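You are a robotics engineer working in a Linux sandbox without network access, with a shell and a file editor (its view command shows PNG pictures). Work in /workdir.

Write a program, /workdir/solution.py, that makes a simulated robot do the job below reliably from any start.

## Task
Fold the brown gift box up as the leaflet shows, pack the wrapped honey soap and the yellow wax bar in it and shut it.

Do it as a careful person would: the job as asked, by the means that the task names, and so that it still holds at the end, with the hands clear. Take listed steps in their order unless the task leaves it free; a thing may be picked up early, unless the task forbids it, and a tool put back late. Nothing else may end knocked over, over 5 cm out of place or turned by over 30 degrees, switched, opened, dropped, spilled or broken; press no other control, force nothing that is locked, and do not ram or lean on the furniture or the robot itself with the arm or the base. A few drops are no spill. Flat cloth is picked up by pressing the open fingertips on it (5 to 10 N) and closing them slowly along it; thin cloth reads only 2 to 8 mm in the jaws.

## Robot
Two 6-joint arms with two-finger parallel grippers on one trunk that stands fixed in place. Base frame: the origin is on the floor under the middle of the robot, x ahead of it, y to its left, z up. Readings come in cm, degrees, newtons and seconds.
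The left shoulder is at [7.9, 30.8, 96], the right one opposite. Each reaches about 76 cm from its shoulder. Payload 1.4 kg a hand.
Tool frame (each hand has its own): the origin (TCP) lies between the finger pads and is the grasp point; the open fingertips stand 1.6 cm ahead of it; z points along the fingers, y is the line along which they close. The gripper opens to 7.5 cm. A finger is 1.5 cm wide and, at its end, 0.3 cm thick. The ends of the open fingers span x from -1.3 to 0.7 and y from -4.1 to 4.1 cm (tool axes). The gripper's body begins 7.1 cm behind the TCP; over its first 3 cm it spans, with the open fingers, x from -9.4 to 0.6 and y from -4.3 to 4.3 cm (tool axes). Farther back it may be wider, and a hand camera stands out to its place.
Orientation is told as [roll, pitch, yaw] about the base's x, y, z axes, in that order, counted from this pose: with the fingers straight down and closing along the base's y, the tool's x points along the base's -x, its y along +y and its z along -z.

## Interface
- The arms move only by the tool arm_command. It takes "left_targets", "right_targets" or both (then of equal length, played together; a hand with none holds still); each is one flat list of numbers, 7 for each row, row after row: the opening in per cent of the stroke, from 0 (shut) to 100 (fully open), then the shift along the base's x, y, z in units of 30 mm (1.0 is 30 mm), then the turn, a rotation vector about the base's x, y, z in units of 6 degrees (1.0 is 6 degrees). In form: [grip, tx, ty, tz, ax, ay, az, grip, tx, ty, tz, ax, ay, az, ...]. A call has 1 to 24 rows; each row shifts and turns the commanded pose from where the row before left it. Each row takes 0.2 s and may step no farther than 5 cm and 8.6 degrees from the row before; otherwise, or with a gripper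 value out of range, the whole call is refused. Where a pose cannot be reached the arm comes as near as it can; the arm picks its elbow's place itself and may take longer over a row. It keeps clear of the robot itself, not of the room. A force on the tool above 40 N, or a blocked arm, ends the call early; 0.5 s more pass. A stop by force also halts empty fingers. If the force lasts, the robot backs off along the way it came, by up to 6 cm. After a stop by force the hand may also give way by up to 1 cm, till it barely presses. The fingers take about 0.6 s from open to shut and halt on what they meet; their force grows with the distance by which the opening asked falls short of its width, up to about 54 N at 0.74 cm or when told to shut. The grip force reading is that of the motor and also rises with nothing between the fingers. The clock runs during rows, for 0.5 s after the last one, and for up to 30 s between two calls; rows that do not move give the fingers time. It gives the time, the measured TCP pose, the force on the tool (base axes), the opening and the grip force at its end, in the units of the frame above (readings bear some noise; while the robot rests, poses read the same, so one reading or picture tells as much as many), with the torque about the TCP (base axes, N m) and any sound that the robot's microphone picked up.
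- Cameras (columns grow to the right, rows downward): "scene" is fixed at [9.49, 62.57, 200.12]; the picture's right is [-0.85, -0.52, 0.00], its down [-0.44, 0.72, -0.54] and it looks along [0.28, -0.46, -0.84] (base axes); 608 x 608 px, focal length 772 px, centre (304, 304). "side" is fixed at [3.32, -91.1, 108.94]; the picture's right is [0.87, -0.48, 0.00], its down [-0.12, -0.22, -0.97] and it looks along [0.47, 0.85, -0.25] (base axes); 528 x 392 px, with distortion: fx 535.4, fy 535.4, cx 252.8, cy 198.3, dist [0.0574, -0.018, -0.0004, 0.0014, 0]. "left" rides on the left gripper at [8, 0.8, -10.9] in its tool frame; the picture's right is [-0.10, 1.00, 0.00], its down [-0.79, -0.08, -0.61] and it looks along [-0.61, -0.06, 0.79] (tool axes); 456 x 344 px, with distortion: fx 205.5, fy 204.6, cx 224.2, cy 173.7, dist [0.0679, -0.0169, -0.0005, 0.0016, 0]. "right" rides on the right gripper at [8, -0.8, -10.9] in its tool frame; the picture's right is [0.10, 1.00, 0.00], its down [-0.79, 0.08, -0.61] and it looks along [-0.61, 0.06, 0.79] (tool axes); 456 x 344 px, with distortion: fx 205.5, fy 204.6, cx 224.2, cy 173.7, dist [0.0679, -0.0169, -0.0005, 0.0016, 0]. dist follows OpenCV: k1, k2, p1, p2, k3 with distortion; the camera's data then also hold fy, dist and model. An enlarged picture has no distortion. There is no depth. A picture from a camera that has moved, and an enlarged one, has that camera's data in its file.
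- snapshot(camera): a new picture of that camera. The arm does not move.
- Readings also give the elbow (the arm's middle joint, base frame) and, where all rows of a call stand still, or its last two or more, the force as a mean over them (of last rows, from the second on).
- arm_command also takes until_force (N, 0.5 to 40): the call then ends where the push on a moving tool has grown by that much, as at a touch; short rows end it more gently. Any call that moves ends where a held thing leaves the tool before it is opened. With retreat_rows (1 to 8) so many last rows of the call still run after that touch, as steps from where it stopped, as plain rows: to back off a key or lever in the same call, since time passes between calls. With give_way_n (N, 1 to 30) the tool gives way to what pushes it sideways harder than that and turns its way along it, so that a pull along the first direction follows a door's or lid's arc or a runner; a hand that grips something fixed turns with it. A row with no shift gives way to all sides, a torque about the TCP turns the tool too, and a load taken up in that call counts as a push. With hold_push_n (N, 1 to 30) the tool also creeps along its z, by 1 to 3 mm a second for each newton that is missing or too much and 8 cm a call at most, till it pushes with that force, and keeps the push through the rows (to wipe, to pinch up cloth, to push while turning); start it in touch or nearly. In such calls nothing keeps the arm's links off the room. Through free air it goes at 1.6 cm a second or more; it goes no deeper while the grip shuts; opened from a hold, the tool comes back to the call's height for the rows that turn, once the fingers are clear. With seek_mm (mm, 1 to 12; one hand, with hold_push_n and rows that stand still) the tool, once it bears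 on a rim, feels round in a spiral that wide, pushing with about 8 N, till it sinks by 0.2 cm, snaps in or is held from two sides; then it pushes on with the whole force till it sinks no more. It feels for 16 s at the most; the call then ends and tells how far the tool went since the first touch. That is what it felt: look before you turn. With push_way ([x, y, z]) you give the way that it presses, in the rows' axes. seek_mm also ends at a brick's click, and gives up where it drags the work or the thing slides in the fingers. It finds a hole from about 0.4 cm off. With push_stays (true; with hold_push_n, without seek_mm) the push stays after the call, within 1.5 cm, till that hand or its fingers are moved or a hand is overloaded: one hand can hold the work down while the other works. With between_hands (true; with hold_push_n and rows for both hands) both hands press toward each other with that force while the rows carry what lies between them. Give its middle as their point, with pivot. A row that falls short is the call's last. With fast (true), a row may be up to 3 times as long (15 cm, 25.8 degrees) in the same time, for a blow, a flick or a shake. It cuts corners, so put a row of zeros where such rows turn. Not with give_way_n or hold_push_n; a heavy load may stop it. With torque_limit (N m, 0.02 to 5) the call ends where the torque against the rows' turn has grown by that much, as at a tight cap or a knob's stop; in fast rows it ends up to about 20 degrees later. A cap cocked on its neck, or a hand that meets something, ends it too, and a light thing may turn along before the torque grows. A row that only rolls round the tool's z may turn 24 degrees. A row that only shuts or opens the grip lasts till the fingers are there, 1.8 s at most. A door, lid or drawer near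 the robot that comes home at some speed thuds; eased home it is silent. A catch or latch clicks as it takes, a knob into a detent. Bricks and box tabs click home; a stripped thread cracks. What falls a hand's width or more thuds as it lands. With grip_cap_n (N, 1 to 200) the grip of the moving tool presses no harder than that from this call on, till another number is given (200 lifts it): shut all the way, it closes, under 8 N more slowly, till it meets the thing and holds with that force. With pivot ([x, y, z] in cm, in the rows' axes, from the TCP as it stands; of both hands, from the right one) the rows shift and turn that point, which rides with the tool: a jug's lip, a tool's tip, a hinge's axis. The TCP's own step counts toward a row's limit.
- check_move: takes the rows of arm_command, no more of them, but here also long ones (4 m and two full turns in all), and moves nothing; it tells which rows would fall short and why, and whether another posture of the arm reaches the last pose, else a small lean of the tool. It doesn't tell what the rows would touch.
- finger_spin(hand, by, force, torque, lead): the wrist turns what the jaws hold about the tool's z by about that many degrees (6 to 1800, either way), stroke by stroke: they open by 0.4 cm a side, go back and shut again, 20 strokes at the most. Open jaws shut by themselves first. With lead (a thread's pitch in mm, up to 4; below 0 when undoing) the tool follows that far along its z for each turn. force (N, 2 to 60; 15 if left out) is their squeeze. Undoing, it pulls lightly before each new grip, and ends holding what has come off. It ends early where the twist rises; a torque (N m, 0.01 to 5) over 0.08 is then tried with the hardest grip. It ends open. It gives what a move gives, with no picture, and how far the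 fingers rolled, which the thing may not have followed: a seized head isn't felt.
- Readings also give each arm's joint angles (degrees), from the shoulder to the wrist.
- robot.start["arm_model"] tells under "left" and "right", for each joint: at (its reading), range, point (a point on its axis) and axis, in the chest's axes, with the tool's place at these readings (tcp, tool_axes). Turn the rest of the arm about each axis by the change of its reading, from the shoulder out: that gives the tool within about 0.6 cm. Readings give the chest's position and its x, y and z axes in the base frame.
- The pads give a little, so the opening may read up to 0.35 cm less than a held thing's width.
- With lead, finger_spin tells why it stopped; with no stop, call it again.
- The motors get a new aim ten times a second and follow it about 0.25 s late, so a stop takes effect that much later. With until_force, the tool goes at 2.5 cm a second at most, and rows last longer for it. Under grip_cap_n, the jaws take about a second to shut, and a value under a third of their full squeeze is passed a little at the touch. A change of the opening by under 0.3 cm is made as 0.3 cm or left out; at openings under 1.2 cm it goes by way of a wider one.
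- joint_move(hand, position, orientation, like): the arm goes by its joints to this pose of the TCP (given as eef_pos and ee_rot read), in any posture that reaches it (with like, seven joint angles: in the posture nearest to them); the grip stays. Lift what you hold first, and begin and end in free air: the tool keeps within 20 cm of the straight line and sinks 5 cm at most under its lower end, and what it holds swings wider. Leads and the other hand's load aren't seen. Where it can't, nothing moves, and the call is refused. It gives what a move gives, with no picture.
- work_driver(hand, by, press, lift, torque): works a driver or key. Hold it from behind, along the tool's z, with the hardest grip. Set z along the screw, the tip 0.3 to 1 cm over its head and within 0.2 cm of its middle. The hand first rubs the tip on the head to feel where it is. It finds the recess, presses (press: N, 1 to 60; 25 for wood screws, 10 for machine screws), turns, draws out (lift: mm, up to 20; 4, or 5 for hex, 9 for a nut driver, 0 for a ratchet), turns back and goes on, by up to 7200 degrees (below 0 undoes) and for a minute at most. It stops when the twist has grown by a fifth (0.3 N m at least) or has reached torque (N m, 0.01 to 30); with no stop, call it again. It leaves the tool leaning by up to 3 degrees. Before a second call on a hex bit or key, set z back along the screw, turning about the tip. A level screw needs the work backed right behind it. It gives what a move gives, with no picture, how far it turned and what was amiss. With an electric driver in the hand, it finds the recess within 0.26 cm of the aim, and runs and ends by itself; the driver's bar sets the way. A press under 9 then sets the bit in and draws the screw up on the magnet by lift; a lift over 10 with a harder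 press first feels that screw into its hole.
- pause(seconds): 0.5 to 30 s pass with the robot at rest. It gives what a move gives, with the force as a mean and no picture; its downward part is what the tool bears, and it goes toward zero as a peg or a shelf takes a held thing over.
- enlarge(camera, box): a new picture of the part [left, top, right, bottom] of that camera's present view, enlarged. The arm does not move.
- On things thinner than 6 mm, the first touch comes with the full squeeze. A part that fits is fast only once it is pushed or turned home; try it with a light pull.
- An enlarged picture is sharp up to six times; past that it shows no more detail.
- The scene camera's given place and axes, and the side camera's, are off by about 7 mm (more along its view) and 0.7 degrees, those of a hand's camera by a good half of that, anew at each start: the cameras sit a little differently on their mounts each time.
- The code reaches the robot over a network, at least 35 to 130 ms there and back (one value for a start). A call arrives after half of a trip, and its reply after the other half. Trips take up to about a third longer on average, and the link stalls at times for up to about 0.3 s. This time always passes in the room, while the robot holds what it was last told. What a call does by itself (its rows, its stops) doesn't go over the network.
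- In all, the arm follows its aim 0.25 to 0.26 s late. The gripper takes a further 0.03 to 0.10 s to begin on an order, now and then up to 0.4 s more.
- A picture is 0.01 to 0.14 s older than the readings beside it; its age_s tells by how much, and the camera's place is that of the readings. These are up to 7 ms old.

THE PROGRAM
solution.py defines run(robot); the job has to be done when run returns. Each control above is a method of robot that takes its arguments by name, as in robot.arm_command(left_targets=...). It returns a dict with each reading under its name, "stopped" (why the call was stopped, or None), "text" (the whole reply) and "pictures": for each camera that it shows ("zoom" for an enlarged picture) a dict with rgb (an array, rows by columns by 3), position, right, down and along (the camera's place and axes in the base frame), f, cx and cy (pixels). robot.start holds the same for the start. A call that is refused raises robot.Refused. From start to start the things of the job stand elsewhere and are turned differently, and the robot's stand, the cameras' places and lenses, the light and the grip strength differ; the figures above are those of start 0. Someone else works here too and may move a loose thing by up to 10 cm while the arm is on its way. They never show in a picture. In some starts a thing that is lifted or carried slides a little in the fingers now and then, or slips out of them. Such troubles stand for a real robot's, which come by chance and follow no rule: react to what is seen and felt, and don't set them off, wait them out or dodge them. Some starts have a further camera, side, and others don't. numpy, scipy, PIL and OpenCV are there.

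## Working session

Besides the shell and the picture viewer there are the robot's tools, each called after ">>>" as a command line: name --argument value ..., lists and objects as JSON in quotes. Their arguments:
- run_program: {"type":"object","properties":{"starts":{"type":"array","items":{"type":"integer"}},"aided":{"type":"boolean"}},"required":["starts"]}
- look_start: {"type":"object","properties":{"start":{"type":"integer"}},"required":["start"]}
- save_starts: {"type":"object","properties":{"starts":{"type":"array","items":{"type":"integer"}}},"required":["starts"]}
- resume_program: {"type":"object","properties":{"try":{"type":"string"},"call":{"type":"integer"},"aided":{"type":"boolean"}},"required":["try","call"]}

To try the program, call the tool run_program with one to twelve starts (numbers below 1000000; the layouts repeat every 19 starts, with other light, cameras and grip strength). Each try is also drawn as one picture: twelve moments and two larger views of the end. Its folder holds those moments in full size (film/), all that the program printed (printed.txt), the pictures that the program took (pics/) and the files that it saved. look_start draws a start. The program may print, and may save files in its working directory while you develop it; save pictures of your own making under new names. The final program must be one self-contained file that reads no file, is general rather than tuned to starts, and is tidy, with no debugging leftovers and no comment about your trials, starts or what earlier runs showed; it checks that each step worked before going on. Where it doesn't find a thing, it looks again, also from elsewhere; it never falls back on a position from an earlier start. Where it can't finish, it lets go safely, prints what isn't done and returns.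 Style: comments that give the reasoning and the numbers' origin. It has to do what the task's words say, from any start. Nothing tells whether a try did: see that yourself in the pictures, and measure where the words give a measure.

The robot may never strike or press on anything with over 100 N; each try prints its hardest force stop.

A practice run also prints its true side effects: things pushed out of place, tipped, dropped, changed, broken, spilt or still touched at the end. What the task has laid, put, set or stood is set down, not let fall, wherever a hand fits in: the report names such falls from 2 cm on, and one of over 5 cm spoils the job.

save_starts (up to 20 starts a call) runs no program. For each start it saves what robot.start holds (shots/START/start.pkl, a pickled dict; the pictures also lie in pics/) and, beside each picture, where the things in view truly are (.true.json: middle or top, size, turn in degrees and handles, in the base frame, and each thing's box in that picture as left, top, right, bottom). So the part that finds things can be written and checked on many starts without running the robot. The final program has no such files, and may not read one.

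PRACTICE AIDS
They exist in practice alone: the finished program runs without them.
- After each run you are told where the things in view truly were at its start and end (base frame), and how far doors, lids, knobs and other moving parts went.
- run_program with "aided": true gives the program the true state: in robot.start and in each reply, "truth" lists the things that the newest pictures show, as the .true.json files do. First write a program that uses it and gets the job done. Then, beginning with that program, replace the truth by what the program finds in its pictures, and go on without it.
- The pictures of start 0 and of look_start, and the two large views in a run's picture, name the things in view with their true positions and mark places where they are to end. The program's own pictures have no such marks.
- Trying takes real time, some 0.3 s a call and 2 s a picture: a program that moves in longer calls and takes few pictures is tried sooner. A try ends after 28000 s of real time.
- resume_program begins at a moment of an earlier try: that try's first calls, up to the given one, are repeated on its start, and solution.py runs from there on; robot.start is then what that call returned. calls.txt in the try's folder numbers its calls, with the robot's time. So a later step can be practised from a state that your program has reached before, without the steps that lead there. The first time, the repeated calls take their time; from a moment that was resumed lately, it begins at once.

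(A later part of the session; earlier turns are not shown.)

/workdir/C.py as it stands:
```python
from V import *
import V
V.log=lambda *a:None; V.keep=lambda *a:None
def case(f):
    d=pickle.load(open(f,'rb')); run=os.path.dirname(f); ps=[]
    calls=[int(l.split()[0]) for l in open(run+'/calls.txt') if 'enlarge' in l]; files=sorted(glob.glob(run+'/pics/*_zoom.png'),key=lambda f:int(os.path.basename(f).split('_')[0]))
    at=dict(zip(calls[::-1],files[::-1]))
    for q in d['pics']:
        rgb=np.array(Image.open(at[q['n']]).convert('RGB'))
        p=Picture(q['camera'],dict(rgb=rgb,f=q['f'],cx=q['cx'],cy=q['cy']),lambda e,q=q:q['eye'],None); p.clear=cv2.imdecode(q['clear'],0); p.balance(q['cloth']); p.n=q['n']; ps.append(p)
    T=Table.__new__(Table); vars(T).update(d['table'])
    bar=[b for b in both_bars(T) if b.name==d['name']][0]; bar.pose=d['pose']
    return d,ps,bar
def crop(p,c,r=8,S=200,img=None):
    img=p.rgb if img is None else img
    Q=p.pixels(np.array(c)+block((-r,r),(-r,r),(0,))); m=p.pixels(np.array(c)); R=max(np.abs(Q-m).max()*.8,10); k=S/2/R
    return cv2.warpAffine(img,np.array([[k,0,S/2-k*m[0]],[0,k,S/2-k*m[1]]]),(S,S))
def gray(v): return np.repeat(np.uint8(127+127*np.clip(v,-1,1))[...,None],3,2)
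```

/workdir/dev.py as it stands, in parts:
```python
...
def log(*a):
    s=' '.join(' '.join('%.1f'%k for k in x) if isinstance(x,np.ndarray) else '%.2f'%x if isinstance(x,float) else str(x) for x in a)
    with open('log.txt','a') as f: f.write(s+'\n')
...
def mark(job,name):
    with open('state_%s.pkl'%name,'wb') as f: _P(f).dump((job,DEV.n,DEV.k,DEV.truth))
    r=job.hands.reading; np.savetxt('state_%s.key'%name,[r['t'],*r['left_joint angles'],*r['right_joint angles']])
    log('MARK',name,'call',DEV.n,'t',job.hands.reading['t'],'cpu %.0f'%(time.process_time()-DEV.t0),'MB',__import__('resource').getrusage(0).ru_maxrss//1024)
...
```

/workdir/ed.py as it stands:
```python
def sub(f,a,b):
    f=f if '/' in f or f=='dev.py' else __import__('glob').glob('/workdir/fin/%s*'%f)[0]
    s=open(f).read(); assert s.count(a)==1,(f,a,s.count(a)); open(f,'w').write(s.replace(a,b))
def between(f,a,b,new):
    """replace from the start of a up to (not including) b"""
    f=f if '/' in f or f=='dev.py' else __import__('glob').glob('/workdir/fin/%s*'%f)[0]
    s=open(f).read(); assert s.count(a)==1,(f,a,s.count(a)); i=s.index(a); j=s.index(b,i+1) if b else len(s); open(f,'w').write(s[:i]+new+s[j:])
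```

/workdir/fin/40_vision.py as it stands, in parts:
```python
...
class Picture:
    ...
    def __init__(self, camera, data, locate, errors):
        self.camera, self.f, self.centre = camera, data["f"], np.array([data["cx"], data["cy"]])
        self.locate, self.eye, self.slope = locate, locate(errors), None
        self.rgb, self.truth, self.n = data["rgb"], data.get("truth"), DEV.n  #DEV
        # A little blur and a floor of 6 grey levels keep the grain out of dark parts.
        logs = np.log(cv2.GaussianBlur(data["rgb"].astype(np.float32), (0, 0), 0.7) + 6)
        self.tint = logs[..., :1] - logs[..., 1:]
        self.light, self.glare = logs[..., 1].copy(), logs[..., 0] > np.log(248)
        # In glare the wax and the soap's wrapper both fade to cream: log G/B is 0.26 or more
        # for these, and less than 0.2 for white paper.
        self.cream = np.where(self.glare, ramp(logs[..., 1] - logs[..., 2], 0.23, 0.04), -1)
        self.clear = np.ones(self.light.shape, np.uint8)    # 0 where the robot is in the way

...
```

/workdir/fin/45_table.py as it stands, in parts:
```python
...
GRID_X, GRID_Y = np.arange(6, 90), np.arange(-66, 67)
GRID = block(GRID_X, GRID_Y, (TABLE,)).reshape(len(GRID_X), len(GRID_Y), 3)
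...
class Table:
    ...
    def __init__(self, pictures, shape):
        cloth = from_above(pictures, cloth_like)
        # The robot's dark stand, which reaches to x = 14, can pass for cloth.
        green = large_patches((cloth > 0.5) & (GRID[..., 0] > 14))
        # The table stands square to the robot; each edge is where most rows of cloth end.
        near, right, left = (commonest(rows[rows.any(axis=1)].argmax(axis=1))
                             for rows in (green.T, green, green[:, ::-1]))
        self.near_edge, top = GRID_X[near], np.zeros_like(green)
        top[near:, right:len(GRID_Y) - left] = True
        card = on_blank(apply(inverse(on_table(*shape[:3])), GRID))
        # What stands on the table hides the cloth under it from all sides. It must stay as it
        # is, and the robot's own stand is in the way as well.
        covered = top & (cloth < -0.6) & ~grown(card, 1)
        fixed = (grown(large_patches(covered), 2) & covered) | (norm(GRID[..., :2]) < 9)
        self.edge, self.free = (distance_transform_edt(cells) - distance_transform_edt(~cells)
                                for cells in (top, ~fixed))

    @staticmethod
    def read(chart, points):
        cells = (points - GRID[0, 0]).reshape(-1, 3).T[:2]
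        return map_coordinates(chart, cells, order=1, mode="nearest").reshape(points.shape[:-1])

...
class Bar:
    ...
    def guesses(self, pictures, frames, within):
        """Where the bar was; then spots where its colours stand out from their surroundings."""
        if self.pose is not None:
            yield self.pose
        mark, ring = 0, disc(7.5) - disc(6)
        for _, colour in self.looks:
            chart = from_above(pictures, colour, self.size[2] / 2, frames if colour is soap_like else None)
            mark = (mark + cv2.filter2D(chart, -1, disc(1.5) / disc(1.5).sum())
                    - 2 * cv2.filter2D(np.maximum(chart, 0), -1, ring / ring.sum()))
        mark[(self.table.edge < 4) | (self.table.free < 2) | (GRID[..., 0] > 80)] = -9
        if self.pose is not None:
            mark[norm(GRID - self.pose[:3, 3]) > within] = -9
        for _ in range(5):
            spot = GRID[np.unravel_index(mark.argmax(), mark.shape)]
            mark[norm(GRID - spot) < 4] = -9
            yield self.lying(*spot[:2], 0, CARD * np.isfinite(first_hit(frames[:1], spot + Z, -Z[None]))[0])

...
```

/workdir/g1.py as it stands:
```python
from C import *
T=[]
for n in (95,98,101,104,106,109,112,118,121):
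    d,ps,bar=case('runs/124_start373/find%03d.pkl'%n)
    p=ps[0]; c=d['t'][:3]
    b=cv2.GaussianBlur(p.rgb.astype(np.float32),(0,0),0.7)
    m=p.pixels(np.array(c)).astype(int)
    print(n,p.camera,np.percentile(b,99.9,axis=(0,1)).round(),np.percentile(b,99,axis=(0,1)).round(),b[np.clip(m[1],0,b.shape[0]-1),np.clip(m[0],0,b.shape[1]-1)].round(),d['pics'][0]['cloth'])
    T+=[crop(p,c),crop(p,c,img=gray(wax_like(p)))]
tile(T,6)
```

View /workdir/pics/sheet.png

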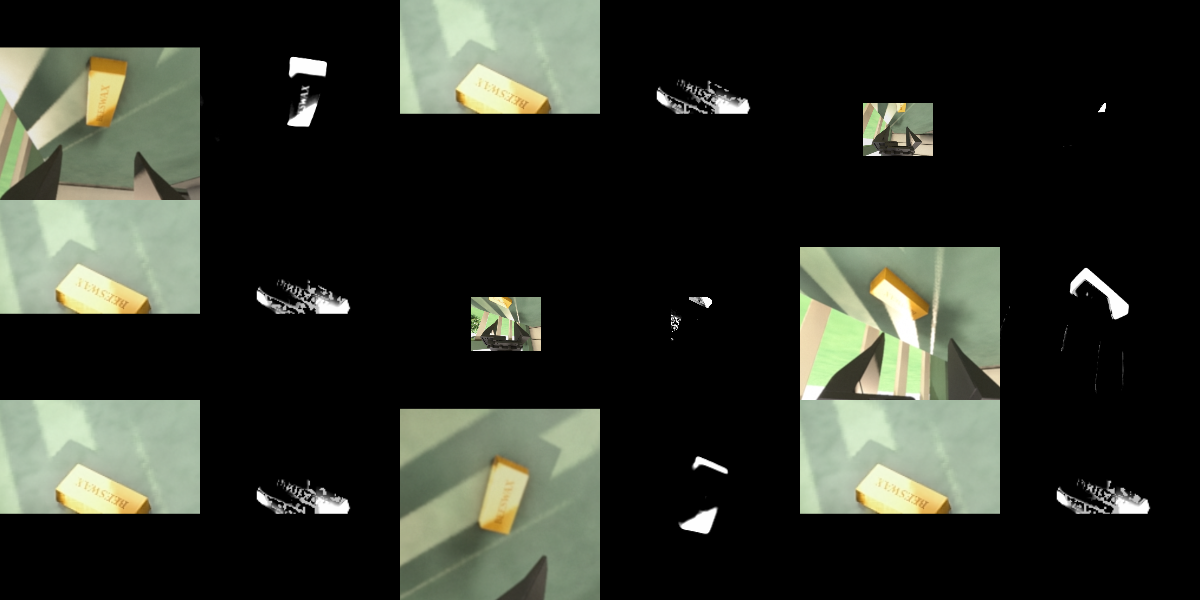

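```bash
cd /workdir && python3 - <<'EOF'
from ed import *
sub('40','''        logs = np.log(cv2.GaussianBlur(data["rgb"].astype(np.float32), (0, 0), 0.7) + 6)
        self.tint = logs[..., :1] - logs[..., 1:]
        self.light, self.glare = logs[..., 1].copy(), logs[..., 0] > np.log(248)
''','''        blurred = cv2.GaussianBlur(data["rgb"].astype(np.float32), (0, 0), 0.7)
        logs = np.log(blurred + 6)
        self.tint, self.light = logs[..., :1] - logs[..., 1:], logs[..., 1].copy()
        # The range ends between 200 and 255, as the exposure has it. In a picture that
        # reaches this end, the brightest green is as bright as the brightest red.
        red, green, _ = np.percentile(blurred[::2, ::2], 99.9, axis=(0, 1))
        self.glare = blurred[..., 0] > 0.95 * (red if 200 < red < 1.03 * green else 255)
''')
sub('45','''        self.edge, self.free = (distance_transform_edt(cells) - distance_transform_edt(~cells)
                                for cells in (top, ~fixed))
''','''        self.edge, self.free = (distance_transform_edt(cells) - distance_transform_edt(~cells)
                                for cells in (top, ~fixed))
        # The table is about 118 cm wide. What is missing of that may lie unseen on either side.
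        unseen = max(0, 118 - (len(GRID_Y) - left - right))
        self.wide = np.zeros_like(top)
        self.wide[near + 3:, max(0, right - unseen) + 3:len(GRID_Y) - max(0, left - unseen) - 3] = True
''')
sub('45','''        mark[(self.table.edge < 4) | (self.table.free < 2) | (GRID[..., 0] > 80)] = -9
''','''        mark[~self.table.wide | (self.table.free < 2) | (GRID[..., 0] > 80)] = -9
''')
s=open('C.py').read()
s=s.replace("    bar=[b for b in","""    if 'wide' not in vars(T):
        top=T.edge>0; near=top.any(1).argmax(); right=top.any(0).argmax(); left=top.any(0)[::-1].argmax()
        unseen=max(0,118-(len(GRID_Y)-left-right)); T.wide=np.zeros_like(top)
        T.wide[near+3:,max(0,right-unseen)+3:len(GRID_Y)-max(0,left-unseen)-3]=True
    bar=[b for b in""")
open('C.py','w').write(s)
EOF
grep -n "table\.\(inside\|edge\|near_edge\)" fin/*.py; python3 g1.py >/dev/null; python3 d5.py > d5_after.txt; diff d5_before.txt d5_after.txt | cut -c1-220
```

```text
fin/55_arrange.py:25:        inside = table.inside(a + shares[:, None] * (b - a) + bow * bulge)
fin/55_arrange.py:38:        return abs(x - 38) + 2 * max(0, 11 - room) + 3 * max(0, 8 - table.inside(x * X))
fin/55_arrange.py:43:        return (0.3 * abs(place[0, 3] - 33) + max(0, 8 - table.inside(place[:3, 3]))
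fin/55_arrange.py:89:    usable = on_blank(crept) & (table.inside(tracks) > 2.5) & (table.room(tracks) > 11) & (tracks[..., 0] > 26)
fin/55_arrange.py:255:        if (job.table.inside(spot) > 5 and job.table.room(spot) > 13 and norm(others - spot).min() > 12
fin/55_arrange.py:307:    eyes.ignore_floor(job.table.near_edge)
6,7c6,7
< 092_start302/find038.pkl wax  1 MISS 0.00l* 0.00l* 0.44l 0.00l 0.35l 
< 092_start302/find044.pkl wax  1 MISS 0.00s 0.00s 0.00s 
---
> 092_start302/find038.pkl wax  1 MISS 0.00l* 0.00l* 0.43l 0.00l 0.29l 
> 092_start302/find044.pkl wax  1 MISS 0.00s 
10c10
< 092_start302/find059.pkl wax  1 MISS 0.00s 
---
> 092_start302/find059.pkl wax  1 MISS 0.00s 0.00s 
14,15c14,15
< 092_start302/find170.pkl soap 1 MISS 0.00l* 0.00l 0.00l 0.00l 0.00l in
< 092_start302/find176.pkl soap 1 MISS 0.50s 0.37s 0.20s 0.36s -0.01s in
---
> 092_start302/find170.pkl soap 1 MISS 0.00l* 0.00l 0.00l 0.00l in
> 092_start302/find176.pkl soap 1 MISS 0.50s 0.37s 0.20s 0.31s -0.01s in
20c20
< 092_start302/find202.pkl soap 1 MISS 0.00r 0.00r 0.00r in
---
> 092_start302/find202.pkl soap 1 MISS 0.00r 0.00r in
23c23
< 092_start302/find221.pkl soap 1 MISS 0.32s 0.23s 0.28s 0.16s 0.21s 0.35s in
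---
> 092_start302/find221.pkl soap 1 MISS 0.32s 0.23s 0.28s 0.16s 0.14s 0.35s in
25c25
< 092_start302/find226.pkl soap 1 MISS 0.14s 0.58s 0.43s 0.16s 0.36s 0.31s in
---
> 092_start302/find226.pkl soap 1 MISS 0.14s 0.58s 0.43s 0.30s 0.36s 0.31s in
31c31
< 095_start322/find048.pkl wax  1 MISS 0.18r* 0.00r 0.00r 0.00r 
---
> 095_start322/find048.pkl wax  1 MISS 0.18r* 0.00r 0.00r 
46c46
< 095_start322/find213.pkl wax  1 MISS 0.15r* 0.00r 0.00r 0.00r 
---
> 095_start322/find213.pkl wax  1 MISS 0.15r* 0.00r 0.00r 
55c55
< 095_start322/find324.pkl wax  1 MISS 0.28r* 0.00r 0.00r 0.00r 
---
> 095_start322/find324.pkl wax  1 MISS 0.28r* 0.00r 
57c57
< 095_start322/find337.pkl wax  1 MISS 0.11r* 0.00r 0.00r 
---
> 095_start322/find337.pkl wax  1 MISS 0.27r* 0.00r 0.00r 
69,71c69
< 103_start340/find034.pkl soap 1 MISS 0.32l* 0.34l* 0.00l 
< 103_start340/find040.pkl soap 1 MISS 0.37l* 0.37l* 0.33l* 0.00l 
< 103_start344/find026.pkl soap 25 OFF [-9.55 -4.95] -4 q0.95 sls 
---
> 103_start344/find026.pkl soap 25 OFF [-9.55 -4.85] -1 q0.91 sls 
89c87
< 119_start358/find109.pkl soap 2 MISS 0.00r 
---
> 119_start358/find109.pkl soap 2 MISS  
93c91
< 119_start358/find218.pkl soap 25 OFF [ 32.05 -61.9 ] -88 q0.68 rrr 
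---
> 119_start358/find218.pkl soap 25 OFF [ 32.1 -61.9] -87 q0.69 rrr 
97,101c95,96
< 124_start373/find095.pkl wax  1 MISS 0.43r* 0.39r 
< 124_start373/find098.pkl wax  1 OFF [ 6.05 -1.55] -12 q0.86 s 
< 124_start373/find101.pkl wax  1 MISS 0.36r 0.49r* 
< 124_start373/find104.pkl wax  1 OFF [ 4.4  -3.15] -68 q0.81 s 
< 124_start373/find106.pkl wax  1 OFF [0.35 2.55] -47 q0.80 r 
---
> 124_start373/find098.pkl wax  1 OFF [ 1.1  -2.55] 62 q0.79 s 
> 124_start373/find104.pkl wax  1 OFF [ 1.1  -2.55] 62 q0.79 s 
103,106c98,99
< 124_start373/find112.pkl wax  1 OFF [ 2.6  -3.05] 56 q0.78 s 
< 124_start373/find118.pkl wax  1 MISS 0.23r 0.29r 
< 124_start373/find121.pkl wax  1 OFF [ 2.3  -3.15] 60 q0.80 s 
< 124_start377/find104.pkl wax  1 MISS 0.00r 0.00r 
---
> 124_start373/find112.pkl wax  1 OFF [ 1.1  -2.55] 62 q0.79 s 
> 124_start373/find121.pkl wax  1 OFF [ 1.1  -2.55] 62 q0.78 s 
108,114d100
< 124_start377/find108.pkl wax  2 MISS 0.00r 
< 124_start377/find110.pkl wax  3 MISS 0.00rr 0.00s 
< 124_start377/find113.pkl wax  4 MISS -0.01rrr 0.00r 
< 124_start377/find117.pkl wax  8 MISS 0.01rlr 0.00l 
< 124_start377/find120.pkl wax  9 MISS 0.01rlr 0.00lr 0.00l 
< 124_start377/find124.pkl wax  10 OFF [-0.7  1.2] 46 q0.87 lr 
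< 124_start377/find131.pkl wax  1 OFF [-1.05 -0.89] 37 q0.54 r 
117,121c103,107
< right low [('0.00', '092_start302/find038', 'wax ', 'l'), ('0.00', '092_start302/find038', 'wax ', 'l'), ('0.00', '092_start302/find170', 'soap', 'l'), ('0.00', '092_start302/find192', 'wax ', 'slr'), ('0.00', '092_sta
< wrong high [('1.00', '103_start344/find036', 'wax ', 'r'), ('1.00', '096_start326/find095', 'wax ', 'r'), ('0.99', '103_start344/find034', 'wax ', 'r'), ('0.99', '103_start344/find028', 'wax ', 'srr'), ('0.99', '103_st
< right q [0.27 0.88 0.99]
< ('soap', False) 400 [0.36 0.72 0.8  1.6 ]
< ('wax ', False) 452 [0.42 0.67 1.   2.2 ]
---
> right low [('0.00', '092_start302/find038', 'wax ', 'l'), ('0.00', '092_start302/find038', 'wax ', 'l'), ('0.00', '092_start302/find170', 'soap', 'l'), ('0.00', '092_start302/find192', 'wax ', 'slr'), ('0.00', '092_sta
> wrong high [('1.00', '103_start344/find036', 'wax ', 'r'), ('1.00', '096_start326/find095', 'wax ', 'r'), ('0.99', '103_start344/find034', 'wax ', 'r'), ('0.99', '103_start344/find028', 'wax ', 'srr'), ('0.99', '103_st
> right q [0.27 0.89 0.99]
> ('soap', False) 402 [0.37 0.74 0.8  1.4 ]
> ('wax ', False) 461 [0.41 0.67 1.   2.2 ]
124c110
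< 1205 187.52758026123047
---
> 1205 186.17450284957886
```

View /workdir/pics/sheet.png

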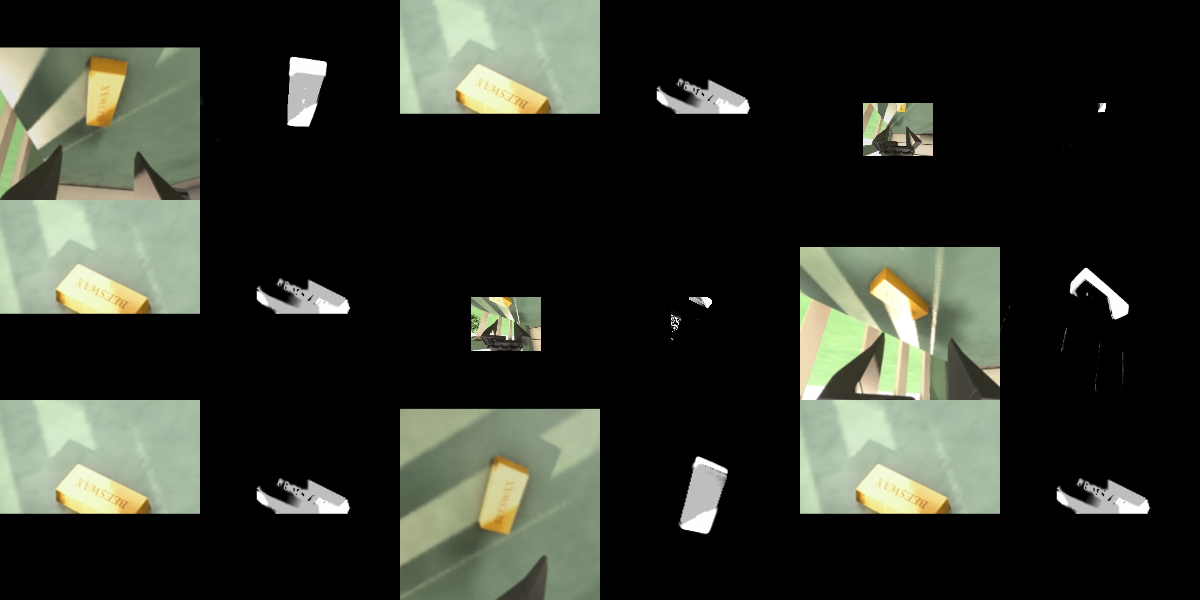

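```bash
cd /workdir && cp d5_after.txt d5_before.txt && cat fin/10_geom.py fin/20_card.py
```

```text
import re
from collections import namedtuple
from copy import copy
from functools import partial

import cv2
import numpy as np
from scipy.ndimage import distance_transform_edt, map_coordinates
from scipy.spatial.transform import Rotation

# ======================================================================================
# Geometry. Lengths are in cm, angles in degrees, forces in N; a pose is a 4x4 matrix.
# ======================================================================================

X, Y, Z = np.eye(3)
ZERO = np.zeros(3)
DOWN = np.diag([-1.0, 1.0, -1.0])   # the tool's axes at roll = pitch = yaw = 0
TABLE = 74.0                        # height of the table top


def sin(deg):
    return np.sin(np.radians(deg))


def cos(deg):
    return np.cos(np.radians(deg))


def norm(v):
    return np.linalg.norm(v, axis=-1)


def unit(v):
    return v / (norm(v)[..., None] + 1e-12)


def wrap(deg, period=360):
    return (deg + period / 2) % period - period / 2


def ramp(values, at, width):
    """A soft threshold: -1 well under it, 1 well over it."""
    return np.clip((values - at) / width, -1, 1)


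def polar(centre, deg, radius):
    return centre[0] + radius * cos(deg), centre[1] + radius * sin(deg)


def rot(axis, deg):
    """Rotation matrix about a unit axis."""
    x, y, z = axis
    skew = np.array([[0, -z, y], [z, 0, -x], [-y, x, 0]])
    return np.eye(3) + sin(deg) * skew + (1 - cos(deg)) * skew @ skew


def from_rotvec(v):
    return rot(unit(v), norm(v))


def axes(z, x):
    """Rotation matrix with the given z axis, and its x axis as near to x as can be."""
    z = unit(z)
    x = unit(x - z * (x @ z))
    return np.stack([x, np.cross(z, x), z], axis=1)


def pose(rotation=np.eye(3), position=ZERO):
    m = np.eye(4)
    m[:3, :3], m[:3, 3] = rotation, position
    return m


def on_table(x, y, yaw):
    return pose(rot(Z, yaw), (x, y, TABLE))


def yaw_of(m):
    return np.degrees(np.arctan2(m[1, 0], m[0, 0]))


def apply(m, points):
    return np.asarray(points, float) @ m[:3, :3].T + m[:3, 3]


def inverse(m):
    return pose(m[:3, :3].T, -m[:3, :3].T @ m[:3, 3])


def shifted(m, by):
    return pose(m[:3, :3], m[:3, 3] + by)


def about(point, axis, deg):
    """The motion that turns about a line."""
    r = rot(axis, deg)
    return pose(r, point - r @ point)


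def difference(a, b):
    """Shift and rotation vector that take pose b to pose a."""
    turn = Rotation.from_matrix(a[:3, :3] @ b[:3, :3].T).as_rotvec(degrees=True)
    return np.r_[a[:3, 3] - b[:3, 3], turn]


def nudged(m, by):
    """Pose m moved by such a shift and rotation vector."""
    return pose(from_rotvec(by[3:]) @ m[:3, :3], m[:3, 3] + by[:3])


def blend(a, b, share):
    return nudged(a, share * difference(b, a))


def squared_up(columns, position):
    """A pose from axes that were rounded for printing."""
    u, _, vt = np.linalg.svd(np.array(columns, float).T)
    return pose(u @ vt, position)


def camera_pose(data):
    return squared_up([data["right"], data["down"], data["along"]], data["position"])


# ======================================================================================
# The card: a mailer blank of 17 stiff panels. Its frame lies on the table under the
# middle of the floor panel: u to the right, v toward the lid, w up. The outline and the
# creases are those of the flat blank, measured in pictures from straight above.
# ======================================================================================

CARD = 0.28                                  # thickness
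SIDE, WALL, HEIGHT = 9.33, 5.4, 6.3          # half length, half width, height of the box
LID, TUCK, TUCK_END = 11.69, 22.16, 27.94    # v of the lid's and tuck's creases, and its end
WING = 8.17                                  # u of the wings' creases
CENTROID = np.array([0, 5.6, 0])             # of the flat blank

Panel = namedtuple("Panel", "parent point axis outline")


def blank_panels():
    """Each panel with its crease; a positive angle folds it toward the box's inside."""
    def panel(parent, point, axis, outline):
        return Panel(parent, np.array([*point, CARD / 2]), np.array([*axis, 0.0]),
                     np.array(outline, float))

    def both_sides(half):
        return half + [(-u, v) for u, v in half[::-1]]

    panels = {
        # The floor's own "crease" is its back edge, about which the whole box can tip.
        "floor": panel(None, (0, WALL), (-1, 0), both_sides([(SIDE, -WALL), (SIDE, WALL)])),
        "front": panel("floor", (0, -WALL), (-1, 0), both_sides(
            [(0.01, -10.63), (0.55, -10.78), (0.98, -11.2), (1.09, -11.71), (9.05, -11.71),
             (9.05, -WALL)])),
        "back": panel("floor", (0, WALL), (1, 0), both_sides([(9.05, WALL), (9.05, 11.75)])),
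        "lid": panel("back", (0, LID), (1, 0), both_sides([(8.3, LID), (8.3, 22.25)])),
        "tuck": panel("lid", (0, TUCK), (1, 0), both_sides(
            [(7.77, TUCK), (7.77, 25.78), (7.62, 26.55), (7.05, 27.35), (6.42, 27.76),
             (5.55, TUCK_END)])),
    }
    ear = [(9, 5.77), (13.65, 5.77), (14.02, 6.17), (14.02, 9.94), (11.48, 11.37), (9, 11.53)]
    right_hand_flaps = (
        ("front ear", "front", 9.0, [(u, -v) for u, v in ear]),
        ("back ear", "back", 9.0, ear),
        ("outer", "floor", SIDE, [(SIDE, -5.42), (9.95, -5.56), (15.72, -5.56), (15.72, 5.56),
                                  (9.95, 5.56), (SIDE, 5.42)]),
        ("top", "outer", 15.63, [(15.63, -5.12), (16.31, -5.1), (16.31, 5.1), (15.63, 5.12)]),
        ("inner", "top", 16.31, [(16.31, -5.1), (22.48, -4.82), (22.48, -3.93), (22.78, -3.68),
                                 (22.78, -2), (22.48, -1.78), (22.48, 1.78), (22.78, 2),
                                 (22.78, 3.68), (22.48, 3.93), (22.48, 4.82), (16.31, 5.1)]),
        ("wing", "lid", WING, [(WING, 12.05), (9.12, 12.16), (9.98, 12.5), (10.92, 13.12),
                               (11.85, 14), (12.82, 15.2), (13.63, 16.46), (13.63, 19.66),
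                               (WING, 21.66)]),
    )
    for side, sign in (("right ", 1), ("left ", -1)):
        for name, parent, u, outline in right_hand_flaps:
            panels[side + name] = panel(parent if parent in panels else side + parent,
                                        (sign * u, 0), (0, -sign), np.array(outline) * (sign, 1))
    return panels


PANELS = blank_panels()
INDEX = {name: i for i, name in enumerate(PANELS)}


def panel_frames(shape):
    """Where each panel is. A shape is x, y and yaw of the card, then each panel's angle."""
    frames = []
    for panel, angle in zip(PANELS.values(), shape[3:]):
        parent = frames[INDEX[panel.parent]] if panel.parent else on_table(*shape[:3])
        frames.append(parent @ about(panel.point, panel.axis, angle))
    return np.array(frames)


def carried_by():
    """[i, j]: does panel i move when crease j folds?"""
    table = np.eye(len(PANELS), dtype=bool)
    for i, panel in enumerate(PANELS.values()):
        if panel.parent:
            table[i] |= table[INDEX[panel.parent]]
    return table


def rim_points(outlines, step):
    """Points along outlines: the outline's number, the point, the outward direction."""
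    rows = []
    for i, corners in enumerate(outlines):
        following = np.roll(corners, -1, axis=0)
        sense = np.sign(np.sum(corners[:, 0] * following[:, 1] - corners[:, 1] * following[:, 0]))
        for a, b in zip(corners, following):
            du, dv = sense * unit(b - a)
            count = int(norm(b - a) / step + 0.2)
            rows += [(i, *(a + (b - a) * (k + 0.5) / count), CARD / 2, dv, -du, 0)
                     for k in range(count)]
    rows = np.array(rows)
    return rows[:, 0].astype(int), rows[:, 1:4], rows[:, 4:]


def panel_charts():
    """For each panel, which cells of 0.5 mm it covers; the flat blank fits in +-30 cm."""
    charts = np.zeros((len(PANELS), 1201, 1201), np.uint8)
    for chart, panel in zip(charts, PANELS.values()):
        cv2.fillPoly(chart, [np.round(panel.outline * 20 + 600).astype(np.int32)], 1)
    return charts > 0


CARRIED_BY = carried_by()
RIM_STEP = 0.6
RIM_PANEL, RIM_POINT, RIM_OUT = rim_points([p.outline for p in PANELS.values()], RIM_STEP)
CHARTS = panel_charts()


def chart_cells(points):
    cells = np.clip(points[..., :2] * 20 + 600.5, 0, 1200).astype(int)
    return cells[..., 1], cells[..., 0]


def on_blank(points):
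    """Which of these points in the card's frame lie on the flat blank?"""
    return CHARTS.any(axis=0)[chart_cells(points)]


def first_hit(frames, eye, rays):
    """How many ray lengths from the eye each ray first meets the card (inf: never)."""
    rotations = frames[:, :3, :3]
    origin = np.einsum("pi,pij->pj", eye - frames[:, :3, 3], rotations)
    local = rays @ rotations
    far = (CARD / 2 - origin[:, 2:]) / (local[..., 2] + 1e-9)
    rows, columns = chart_cells(origin[:, None] + far[..., None] * local)
    inside = CHARTS[np.arange(len(frames))[:, None], rows, columns]
    return np.where(inside & (far > 0), far, np.inf).min(axis=0)
```

```bash
cd /workdir && cat fin/30_arm.py fin/50_survey.py
```

```text
# ======================================================================================
# The arms. Their readings are off by up to 1.5 cm and 6 degrees and their joints are soft,
# so every move is planned in true poses and turned into commands through a model.
# ======================================================================================

TIP = np.array([0.05, 0, 1.6])      # the shut fingers' end, in the tool frame
OPEN = 7.5                          # the jaws' widest gap

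# Degrees per N m: the give of the motors' position loops (80 and 10 N m/rad), which the
# readings show, and that of the gears behind them, which they don't.
MOTOR_GIVE = np.degrees(1 / np.array([80, 80, 80, 10, 10, 10]))
GEAR_GIVE = np.array([0.095, 0.095, 0.095, 0.33, 0.33, 0.33])
FRICTION_LAG = np.array([0.06, 0.25, 0.12, 0.12, 0.2, 0.08])     # degrees that a joint trails

# An arm's 22 unknown errors and their spread: the joints' zeros, the mount of the arm and
# that of its camera (a shift and a turn each), and the sag of joints 2 to 5 per N m of
# their load. PLAY is what is left over at each joint from one pose to the next.
ARM_ERRORS = np.r_[np.zeros(18), 0.03, 0.04, 0.3, 0.35]
ARM_SPREAD = np.r_[1.5, 1.5, 1.5, 2, 2.5, 2.5, 0.6, 0.6, 0.6, 1.2, 1.2, 0.5,
                   0.6, 0.4, 0.4, 0.6, 0.6, 0.6, 0.05, 0.05, 0.1, 0.15]
PLAY = np.array([0.15, 0.12, 0.15, 0.25, 0.25, 0.25])

# One waypoint: the tool's true pose, the jaws' gap, the force to push with and the point of
# the tool that pushes. What is left out stays as it was.
To = namedtuple("To", "pose gap force point", defaults=(None,) * 4)
# One row: the same, with the joints, the way each last moved, how far beyond them the motors
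# are aimed, and the pose that is commanded for that.
Aim = namedtuple("Aim", "pose gap force point joints way lead command")


class Trouble(Exception):
    """A step did not go as planned."""


def tool_at(place, rotation, point=TIP):
    """The pose that puts a point of the tool at a place."""
    return pose(rotation, place - rotation @ point)


def block(xs, ys, zs):
    return np.array([(x, y, z) for x in xs for y in ys for z in zs], float)


def hand_parts(gap):
    """The hand as convex parts, with a margin: two fins, the body, the camera's stick."""
    fins = [np.r_[block((-0.8, 1), (s * (gap / 2 - 0.25), s * (gap / 2 + 0.5)), (1.9,)),
                  block((-7.3, 1), (s * (gap / 2 - 0.25), s * (gap / 2 + 2.4)), (-5.4, -7.6))]
            for s in (-1, 1)]
    return fins + [block((-9.9, 1), (-4.8, 4.8), (-5.4, -11)),
                   block((0, 10.5), (-2.5, 2.5), (-9.5, -14))]


class Arm:
    def __init__(self, start, name):
        self.name, self.side = name, 1 if name == "left" else -1
        model, chest = start["arm_model"][name], np.array(start["chest position"])
        self.used = [0, 1, 3, 4, 5, 6]      # the third of the seven readings is no joint
        self.zero, self.limits, points, directions = (
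            np.array(model[key], float)[self.used] for key in ("at", "range", "point", "axis"))
        self.points, self.directions = points + chest, unit(directions)
        self.tool = squared_up(model["tool_axes"], np.array(model["tcp"]) + chest)
        self.camera = inverse(self.read_pose(start)) @ camera_pose(start["pictures"][name])
        self.errors = ARM_ERRORS.copy()
        self.aim = Aim(None, OPEN, ZERO, TIP, None, None, None, None)
        self.halt(start)
        self.stopped = False    # since a stop, the commanded pose is known only roughly
        self.trail = []         # the poses through which a bar in the jaws has come

    def read_pose(self, reading):
        turn = Rotation.from_euler("xyz", reading[self.name + "_ee_rot"], degrees=True)
        return pose(turn.as_matrix() @ DOWN, reading[self.name + "_eef_pos"])

    def read_joints(self, reading):
        return np.array(reading[self.name + "_joint angles"])[self.used]

    def recount(self, reading):
        """In free air the command lies just the friction's lag beyond the reading."""
        self.aim = self.aim._replace(command=self.chain(self.read_joints(reading) + self.aim.lead)[0])

    def notice_slack(self, reading):
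        """The force is read from the motors. If it is gone though the command should lie far beyond
        the tool, the robot has dropped that command and counts on from where it stands."""
        here = self.read_pose(reading)
        if (norm(self.aim.force) > 10 and norm(reading[self.name + "_contact_force"]) < 4
                and norm(difference(self.aim.command, here)[:3]) > 2):
            log("SLACK", self.name, reading["stopped"])  #DEV
            self.aim, self.stopped = self.aim._replace(command=here), True

    def halt(self, reading):
        """After a stop the robot counts on from where it stands."""
        self.aim = self.aim._replace(force=ZERO, point=TIP)
        self.aim = self.aim._replace(pose=self.true_pose(reading), joints=self.read_joints(reading),
                                     way=np.zeros(6), lead=np.zeros(6), command=self.read_pose(reading))
        self.bias = np.zeros(6)

    def chain(self, joints):
        """The tool's pose as the robot reckons it, and each joint's place and axis."""
        m, points, directions = np.eye(4), [], []
        for point, direction, turn in zip(self.points, self.directions, joints - self.zero):
            points.append(apply(m, point))
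            directions.append(m[:3, :3] @ direction)
            m = m @ about(point, direction, turn)
        return m @ self.tool, np.array(points), np.array(directions)

    def jacobian(self, joints, point=ZERO):
        tool, points, directions = self.chain(joints)
        return np.r_[np.radians(np.cross(directions, apply(tool, point) - points)).T, directions.T]

    def torques(self, joints, force, point):
        return np.degrees(force @ self.jacobian(joints, point)[:3]) / 100

    def model(self, joints, errors):
        """The tool's true pose at these joint readings, with nothing pushing on it."""
        tool, points, directions = self.chain(joints)
        # Rough masses (kg) of the links; the fitted sag takes up their error.
        centres = np.r_[(points[1:3] + points[2:4]) / 2, points[4:], [apply(tool, (-4.4, 0, -9))]]
        masses = np.triu(np.ones((4, 5))) * (1.4, 1, 0.45, 0.4, 0.7)
        levers = masses @ centres - masses.sum(axis=1)[:, None] * points[1:5]
        load = 0.098 * (levers[:, 0] * directions[1:5, 1] - levers[:, 1] * directions[1:5, 0])
        tool = self.chain(joints + errors[:6] + np.r_[0, errors[18:] * load, 0])[0]
        middle = pose(position=(35, 0, 80))
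        return nudged(middle, errors[6:12]) @ inverse(middle) @ tool

    def locator(self, reading):
        """The tool's true pose at this reading, as a function of the arm's errors."""
        joints = self.read_joints(reading)
        rounding = inverse(self.chain(joints)[0]) @ self.read_pose(reading)
        joints = joints - GEAR_GIVE * self.torques(joints, self.aim.force, self.aim.point)
        return lambda errors: self.model(joints, errors) @ rounding

    def true_pose(self, reading):
        return self.locator(reading)(self.errors)

    def solve(self, goal, joints, point=TIP):
        """Joints that bring the tool to a true pose, and by how much they miss (cm, degrees).
        At a joint's limit the turn gives way, not the point."""
        low, high = self.limits[:, 0] + 2, self.limits[:, 1] - 2
        weight = np.array([1, 1, 1, 0.02, 0.02, 0.02])
        for _ in range(25):
            now = self.model(joints, self.errors)
            miss = np.r_[apply(goal, point) - apply(now, point), difference(goal, now)[3:]]
            if np.abs(miss).max() < 0.03:
                break
            slope = self.jacobian(joints, point) * weight[:, None]
            for _ in range(3):
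                step = np.linalg.solve(slope.T @ slope + 1e-6 * np.eye(6), slope.T @ (miss * weight))
                blocked = ((joints <= low) & (step < 0)) | ((joints >= high) & (step > 0))
                if not blocked.any():
                    break
                slope[:, blocked] = 0
            if np.abs(step).max() < 0.01:
                break
            joints = np.clip(joints + step * min(1, 15 / np.abs(step).max()), low, high)
        return joints, norm(miss[:3]), norm(miss[3:])

    def reaches(self, poses, lean=1):
        """The joints at each pose of a path, or None if one of them is out of reach. The arm is
        stretched straight when the elbow reads 13 degrees, and steers badly near that."""
        joints, path = np.array([-20 * self.side, 30, 80, 40, 80, -20 * self.side]), []
        for goal in poses:
            joints, miss, turn = self.solve(goal, joints)
            if miss > 0.1 or turn > lean or joints[2] < 35:
                return None
            path.append(joints)
        return path

    def plan(self, waypoints, step, turn, slack):
        """Rows through the waypoints, which may be missed by slack cm. A force is made by
        aiming as far beyond the pose as the joints give under it."""
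        rows, last = [], self.aim
        for to in waypoints:
            to = to if isinstance(to, To) else To(to)
            goal, gap, force, point = (old if new is None else new for new, old in zip(to, last))
            span = difference(goal, last.pose)
            count = int(max(norm(span[:3]) / step, norm(span[3:]) / turn,
                            norm(force - last.force) / 3) + 0.999) or 1
            first = last
            for share in np.arange(1, count + 1) / count:
                now, push = nudged(first.pose, share * span), first.force + share * (force - first.force)
                joints, miss, lean = self.solve(now, last.joints, point)
                if miss > slack or lean > 40:
                    raise Trouble(f"the {self.name} hand cannot reach {np.round(now[:3, 3])}")
                way = np.clip(last.way + (joints - last.joints) / 0.3, -1, 1)
                lead = (self.bias + way * FRICTION_LAG
                        + (MOTOR_GIVE + GEAR_GIVE) * self.torques(joints, push, point))
                last = Aim(self.model(joints, self.errors) if max(miss, lean) > 0.1 else now,
                           first.gap + share * (gap - first.gap), push, point, joints, way, lead,
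                           self.chain(np.clip(joints + lead, *self.limits.T))[0])
                rows.append(last)
        return rows


class Hands:
    """Moves both arms and keeps the newest readings."""

    def __init__(self, robot):
        self.robot, self.reading, self.clicks = robot, robot.start, 0
        self.left, self.right = self.arms = Arm(robot.start, "left"), Arm(robot.start, "right")

    def other(self, arm):
        return self.right if arm is self.left else self.left

    def call(self, control, **arguments):
        reply = getattr(self.robot, control)(**arguments)
        dev_call(self, control, reply)  #DEV
        if "left_eef_pos" in reply:
            self.reading = reply
        self.clicks += sum(line.count("click") for line in re.findall(r"heard:.*", reply["text"]))
        return reply

    def where(self, arm):
        return arm.true_pose(self.reading)

    def gap(self, arm):
        return self.reading[arm.name + "_gripper_width"]

    def wait(self, seconds):
        self.call("pause", seconds=seconds)

    @staticmethod
    def row(gap, change):
        return [float(np.clip(100 * gap / OPEN, 0, 100)), *map(float, change / (3, 3, 3, 6, 6, 6))]

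    def move(self, arm, *waypoints, beside=(), step=3.0, turn=7.5, slack=0.5, **options):
        """Move an arm through waypoints, at most step cm and turn degrees a row; the other
        arm goes through the waypoints beside at the same time."""
        plans = {arm: arm.plan(waypoints, step, turn, slack)}
        if beside:
            plans[self.other(arm)] = self.other(arm).plan(beside, step, turn, slack)
        count = max(map(len, plans.values()))
        plans = {a: rows + rows[-1:] * (count - len(rows)) for a, rows in plans.items()}
        at, hitches = 0, 0
        while at < count:
            targets, sent = {a.name + "_targets": [] for a in plans}, []
            before = [a.aim for a in self.arms]
            while at < count and len(sent) < 24:
                changes = {a: difference(rows[at].command, a.aim.command) for a, rows in plans.items()}
                parts = 1 + int(max(max(norm(c[:3]) / 4.8, norm(c[3:]) / 8.4) for c in changes.values()))
                for a, change in changes.items():
                    a.aim = plans[a][at]._replace(command=nudged(a.aim.command, change / parts))
                    targets[a.name + "_targets"] += self.row(a.aim.gap, change / parts)
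                sent.append((at, {a: a.aim for a in plans}))
                at += parts == 1
            try:
                reply = self.call("arm_command", **targets, **options)
            except self.robot.Refused as refusal:
                self.left.aim, self.right.aim = before
                raise Trouble(f"the move was refused: {refusal}")
            for a in self.arms:
                a.notice_slack(reply)
            short = re.search(r"out of reach.*?row (\d+).*short by ([\d.]+) cm", reply["text"])
            if not (reply["stopped"] or short):
                continue
            # Card that touches both fingers counts as held, and ends the call when it slides
            # off them. That is no trouble, as it is with a bar.
            slid = not arm.trail and "left the tool" in reply["text"] and re.search(r"in row (\d+)", reply["text"])
            hitches += 1
            self.left.stopped = self.right.stopped = True
            if hitches > 8 or (reply["stopped"] and not slid):
                for a in self.arms:
                    a.halt(reply)
                raise Trouble(f"the move was stopped: {reply['stopped'] or 'out of reach'}")
            # The call ended in that row, and the robot counts on from where it has got to.
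            at, aims = sent[min(int((slid or short).group(1)), len(sent)) - 1]
            at += not slid
            for a in self.arms:
                a.aim = aims.get(a, a.aim)
                if slid:
                    plans.setdefault(a, [a.aim] * count)
                    a.aim = a.aim._replace(command=a.read_pose(reply))
                elif f"{a.name} hand out of reach" in reply["text"]:
                    a.recount(reply)
            if not slid and float(short.group(2)) > slack + 1:
                raise Trouble("the hands are in each other's way or too near the robot")

    def grip(self, arm, gap, force=200):
        """Open or shut the jaws, wait till they rest, and tell their gap."""
        for _ in range(3):
            before = self.gap(arm)
            self.move(arm, To(gap=gap), grip_cap_n=force)
            if abs(self.gap(arm) - before) < 0.1 or abs(self.gap(arm) - gap) < 0.15:
                break
        return self.gap(arm)

    def lag(self, arm):
        """From where the pushing point is to where it should be."""
        return apply(arm.aim.pose, arm.aim.point) - apply(self.where(arm), arm.aim.point)

    def steer(self, arm, gain):
        """Make the next rows allow for a share of what the arm now lags behind, except along a
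        way in which it can hardly move."""
        miss = difference(arm.aim.pose, self.where(arm))
        arm.bias = arm.bias + gain * np.linalg.lstsq(arm.jacobian(arm.aim.joints), miss, rcond=0.02)[0]

    def settle(self, arm, rounds=1):
        """In free air, take out the few millimetres by which friction stops the arm short."""
        for _ in range(rounds):
            if norm(self.lag(arm)) > 0.08:
                self.steer(arm, 1)
                self.move(arm, To())

    def push_along(self, arm, waypoints, each=2, step=0.6, gain=0.7):
        """Move against the card's resistance, correcting the lag on the way."""
        for i in range(0, len(waypoints), each):
            self.move(arm, *waypoints[i:i + each], step=step)
            dev_lag(self, arm)  #DEV
            self.steer(arm, gain)

    def travel(self, arm, *waypoints, step=3.0):
        """Move through free air: corrections that were made elsewhere no longer hold."""
        arm.bias = np.zeros(6)
        self.move(arm, *waypoints, step=step, slack=6)

    def can_follow(self, arm, poses, lean=1):
        """Are these poses in reach one after the other, and clear of the robot itself?"""
        path = arm.reaches(poses, lean)
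        if path is None:
            return False
        rows, last = [], arm.aim.command
        for joints in path:
            command = arm.chain(joints)[0]
            rows += self.row(arm.aim.gap, difference(command, last))
            last = command
        return "short" not in self.call("check_move", **{arm.name + "_targets": rows})["text"]


# ======================================================================================
# The survey: measure the arms' errors on the flat blank and map the table.
# ======================================================================================

# Poses of the left hand, mirrored for the right: the fingertips' x, y and height, the lean
# toward its own side, the lean back toward the robot, and the fins' turn from straight ahead
# toward the middle. They differ enough in every joint to tell the errors apart.
ASIDE = (34, 36, 19, 25, 0, 25)
SURVEY = ((34, 14, 17, 10, 10, 45), (36, 5, 14, 20, 0, 0), (33, 3, 12, 5, -5, -40),
          (42, 0, 13, 12, 30, 0), (41, 10, 12, 50, 5, -10), (38, 18, 11, 64, 0, 5),
          (34, 16, 13, 35, 0, 60), (32, 10, 14, 15, 10, 95), (44, 18, 15, 25, 30, 30),
          (33, 36, 17, 0, 0, 70), (45, 32, 19, 5, 25, 0))
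# From these the hand sees its own side of the table and stays clear of a box that stands up.
SIDE_VIEWS = ((27, 34, 19, 0, -15, 0), (42, 36, 19, 0, 15, 0), (36, 24, 19, 15, 0, 10),
              (30, 28, 19, 0, 0, 90))


def leaning(arm, side=0, back=0, turn=0):
    return rot(X, -arm.side * side) @ rot(Y, -back) @ rot(Z, -arm.side * turn) @ DOWN


def hand_pose(arm, x, y, height, *lean):
    return tool_at(np.array([x, arm.side * y, TABLE + height]), leaning(arm, *lean))


def park(hands, *arms):
    """Out of the scene camera's way, with the hand's camera on the middle of the table."""
    for arm in arms:
        hands.travel(arm, To(hand_pose(arm, *ASIDE), OPEN, ZERO, TIP))
        # Friction leaves the hand up to 0.7 cm short; more than that is an error in the count.
        if norm(hands.lag(arm)) > (0.3 if arm.stopped else 0.9):
            log("recount", arm.name, arm.stopped, hands.lag(arm))  #DEV
            arm.recount(hands.reading)
        arm.stopped = False


def survey(hands, eyes, moved):
    """Find the flat blank, calibrate on it, and return the pictures that were taken."""
    pictures, eyes.blocked = [], set()
    park(hands, *hands.arms)
    for arm in hands.arms:
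        pictures.append(eyes.shoot("scene", np.array([45, 0, TABLE]), 60))
        own = []
        for place in SURVEY:
            hands.travel(arm, hand_pose(arm, *place))
            own.append(eyes.shoot(arm.name))
        used = 0
        for picture in pictures[-1:] + own:
            if eyes.absorb([picture], moved):
                moved, used = 0.01, used + 1
        if used < 6:
            raise Trouble("the flat blank was not found")
        eyes.measure_fingertips(arm, own)
        pictures += own
        park(hands, arm)
    pictures.append(eyes.shoot("scene"))
    in_view = pictures[-1].outline(panel_frames(eyes.shape)).free.sum() > 100
    if not eyes.absorb(pictures[-1:], moved) and in_view:
        eyes.blocked = {"scene"}        # something is in its way; the hands' cameras will have to do
        log("BLOCKED")  #DEV
    eyes.relocate(pictures)
    return [picture for picture in pictures if picture.camera not in eyes.blocked]
```

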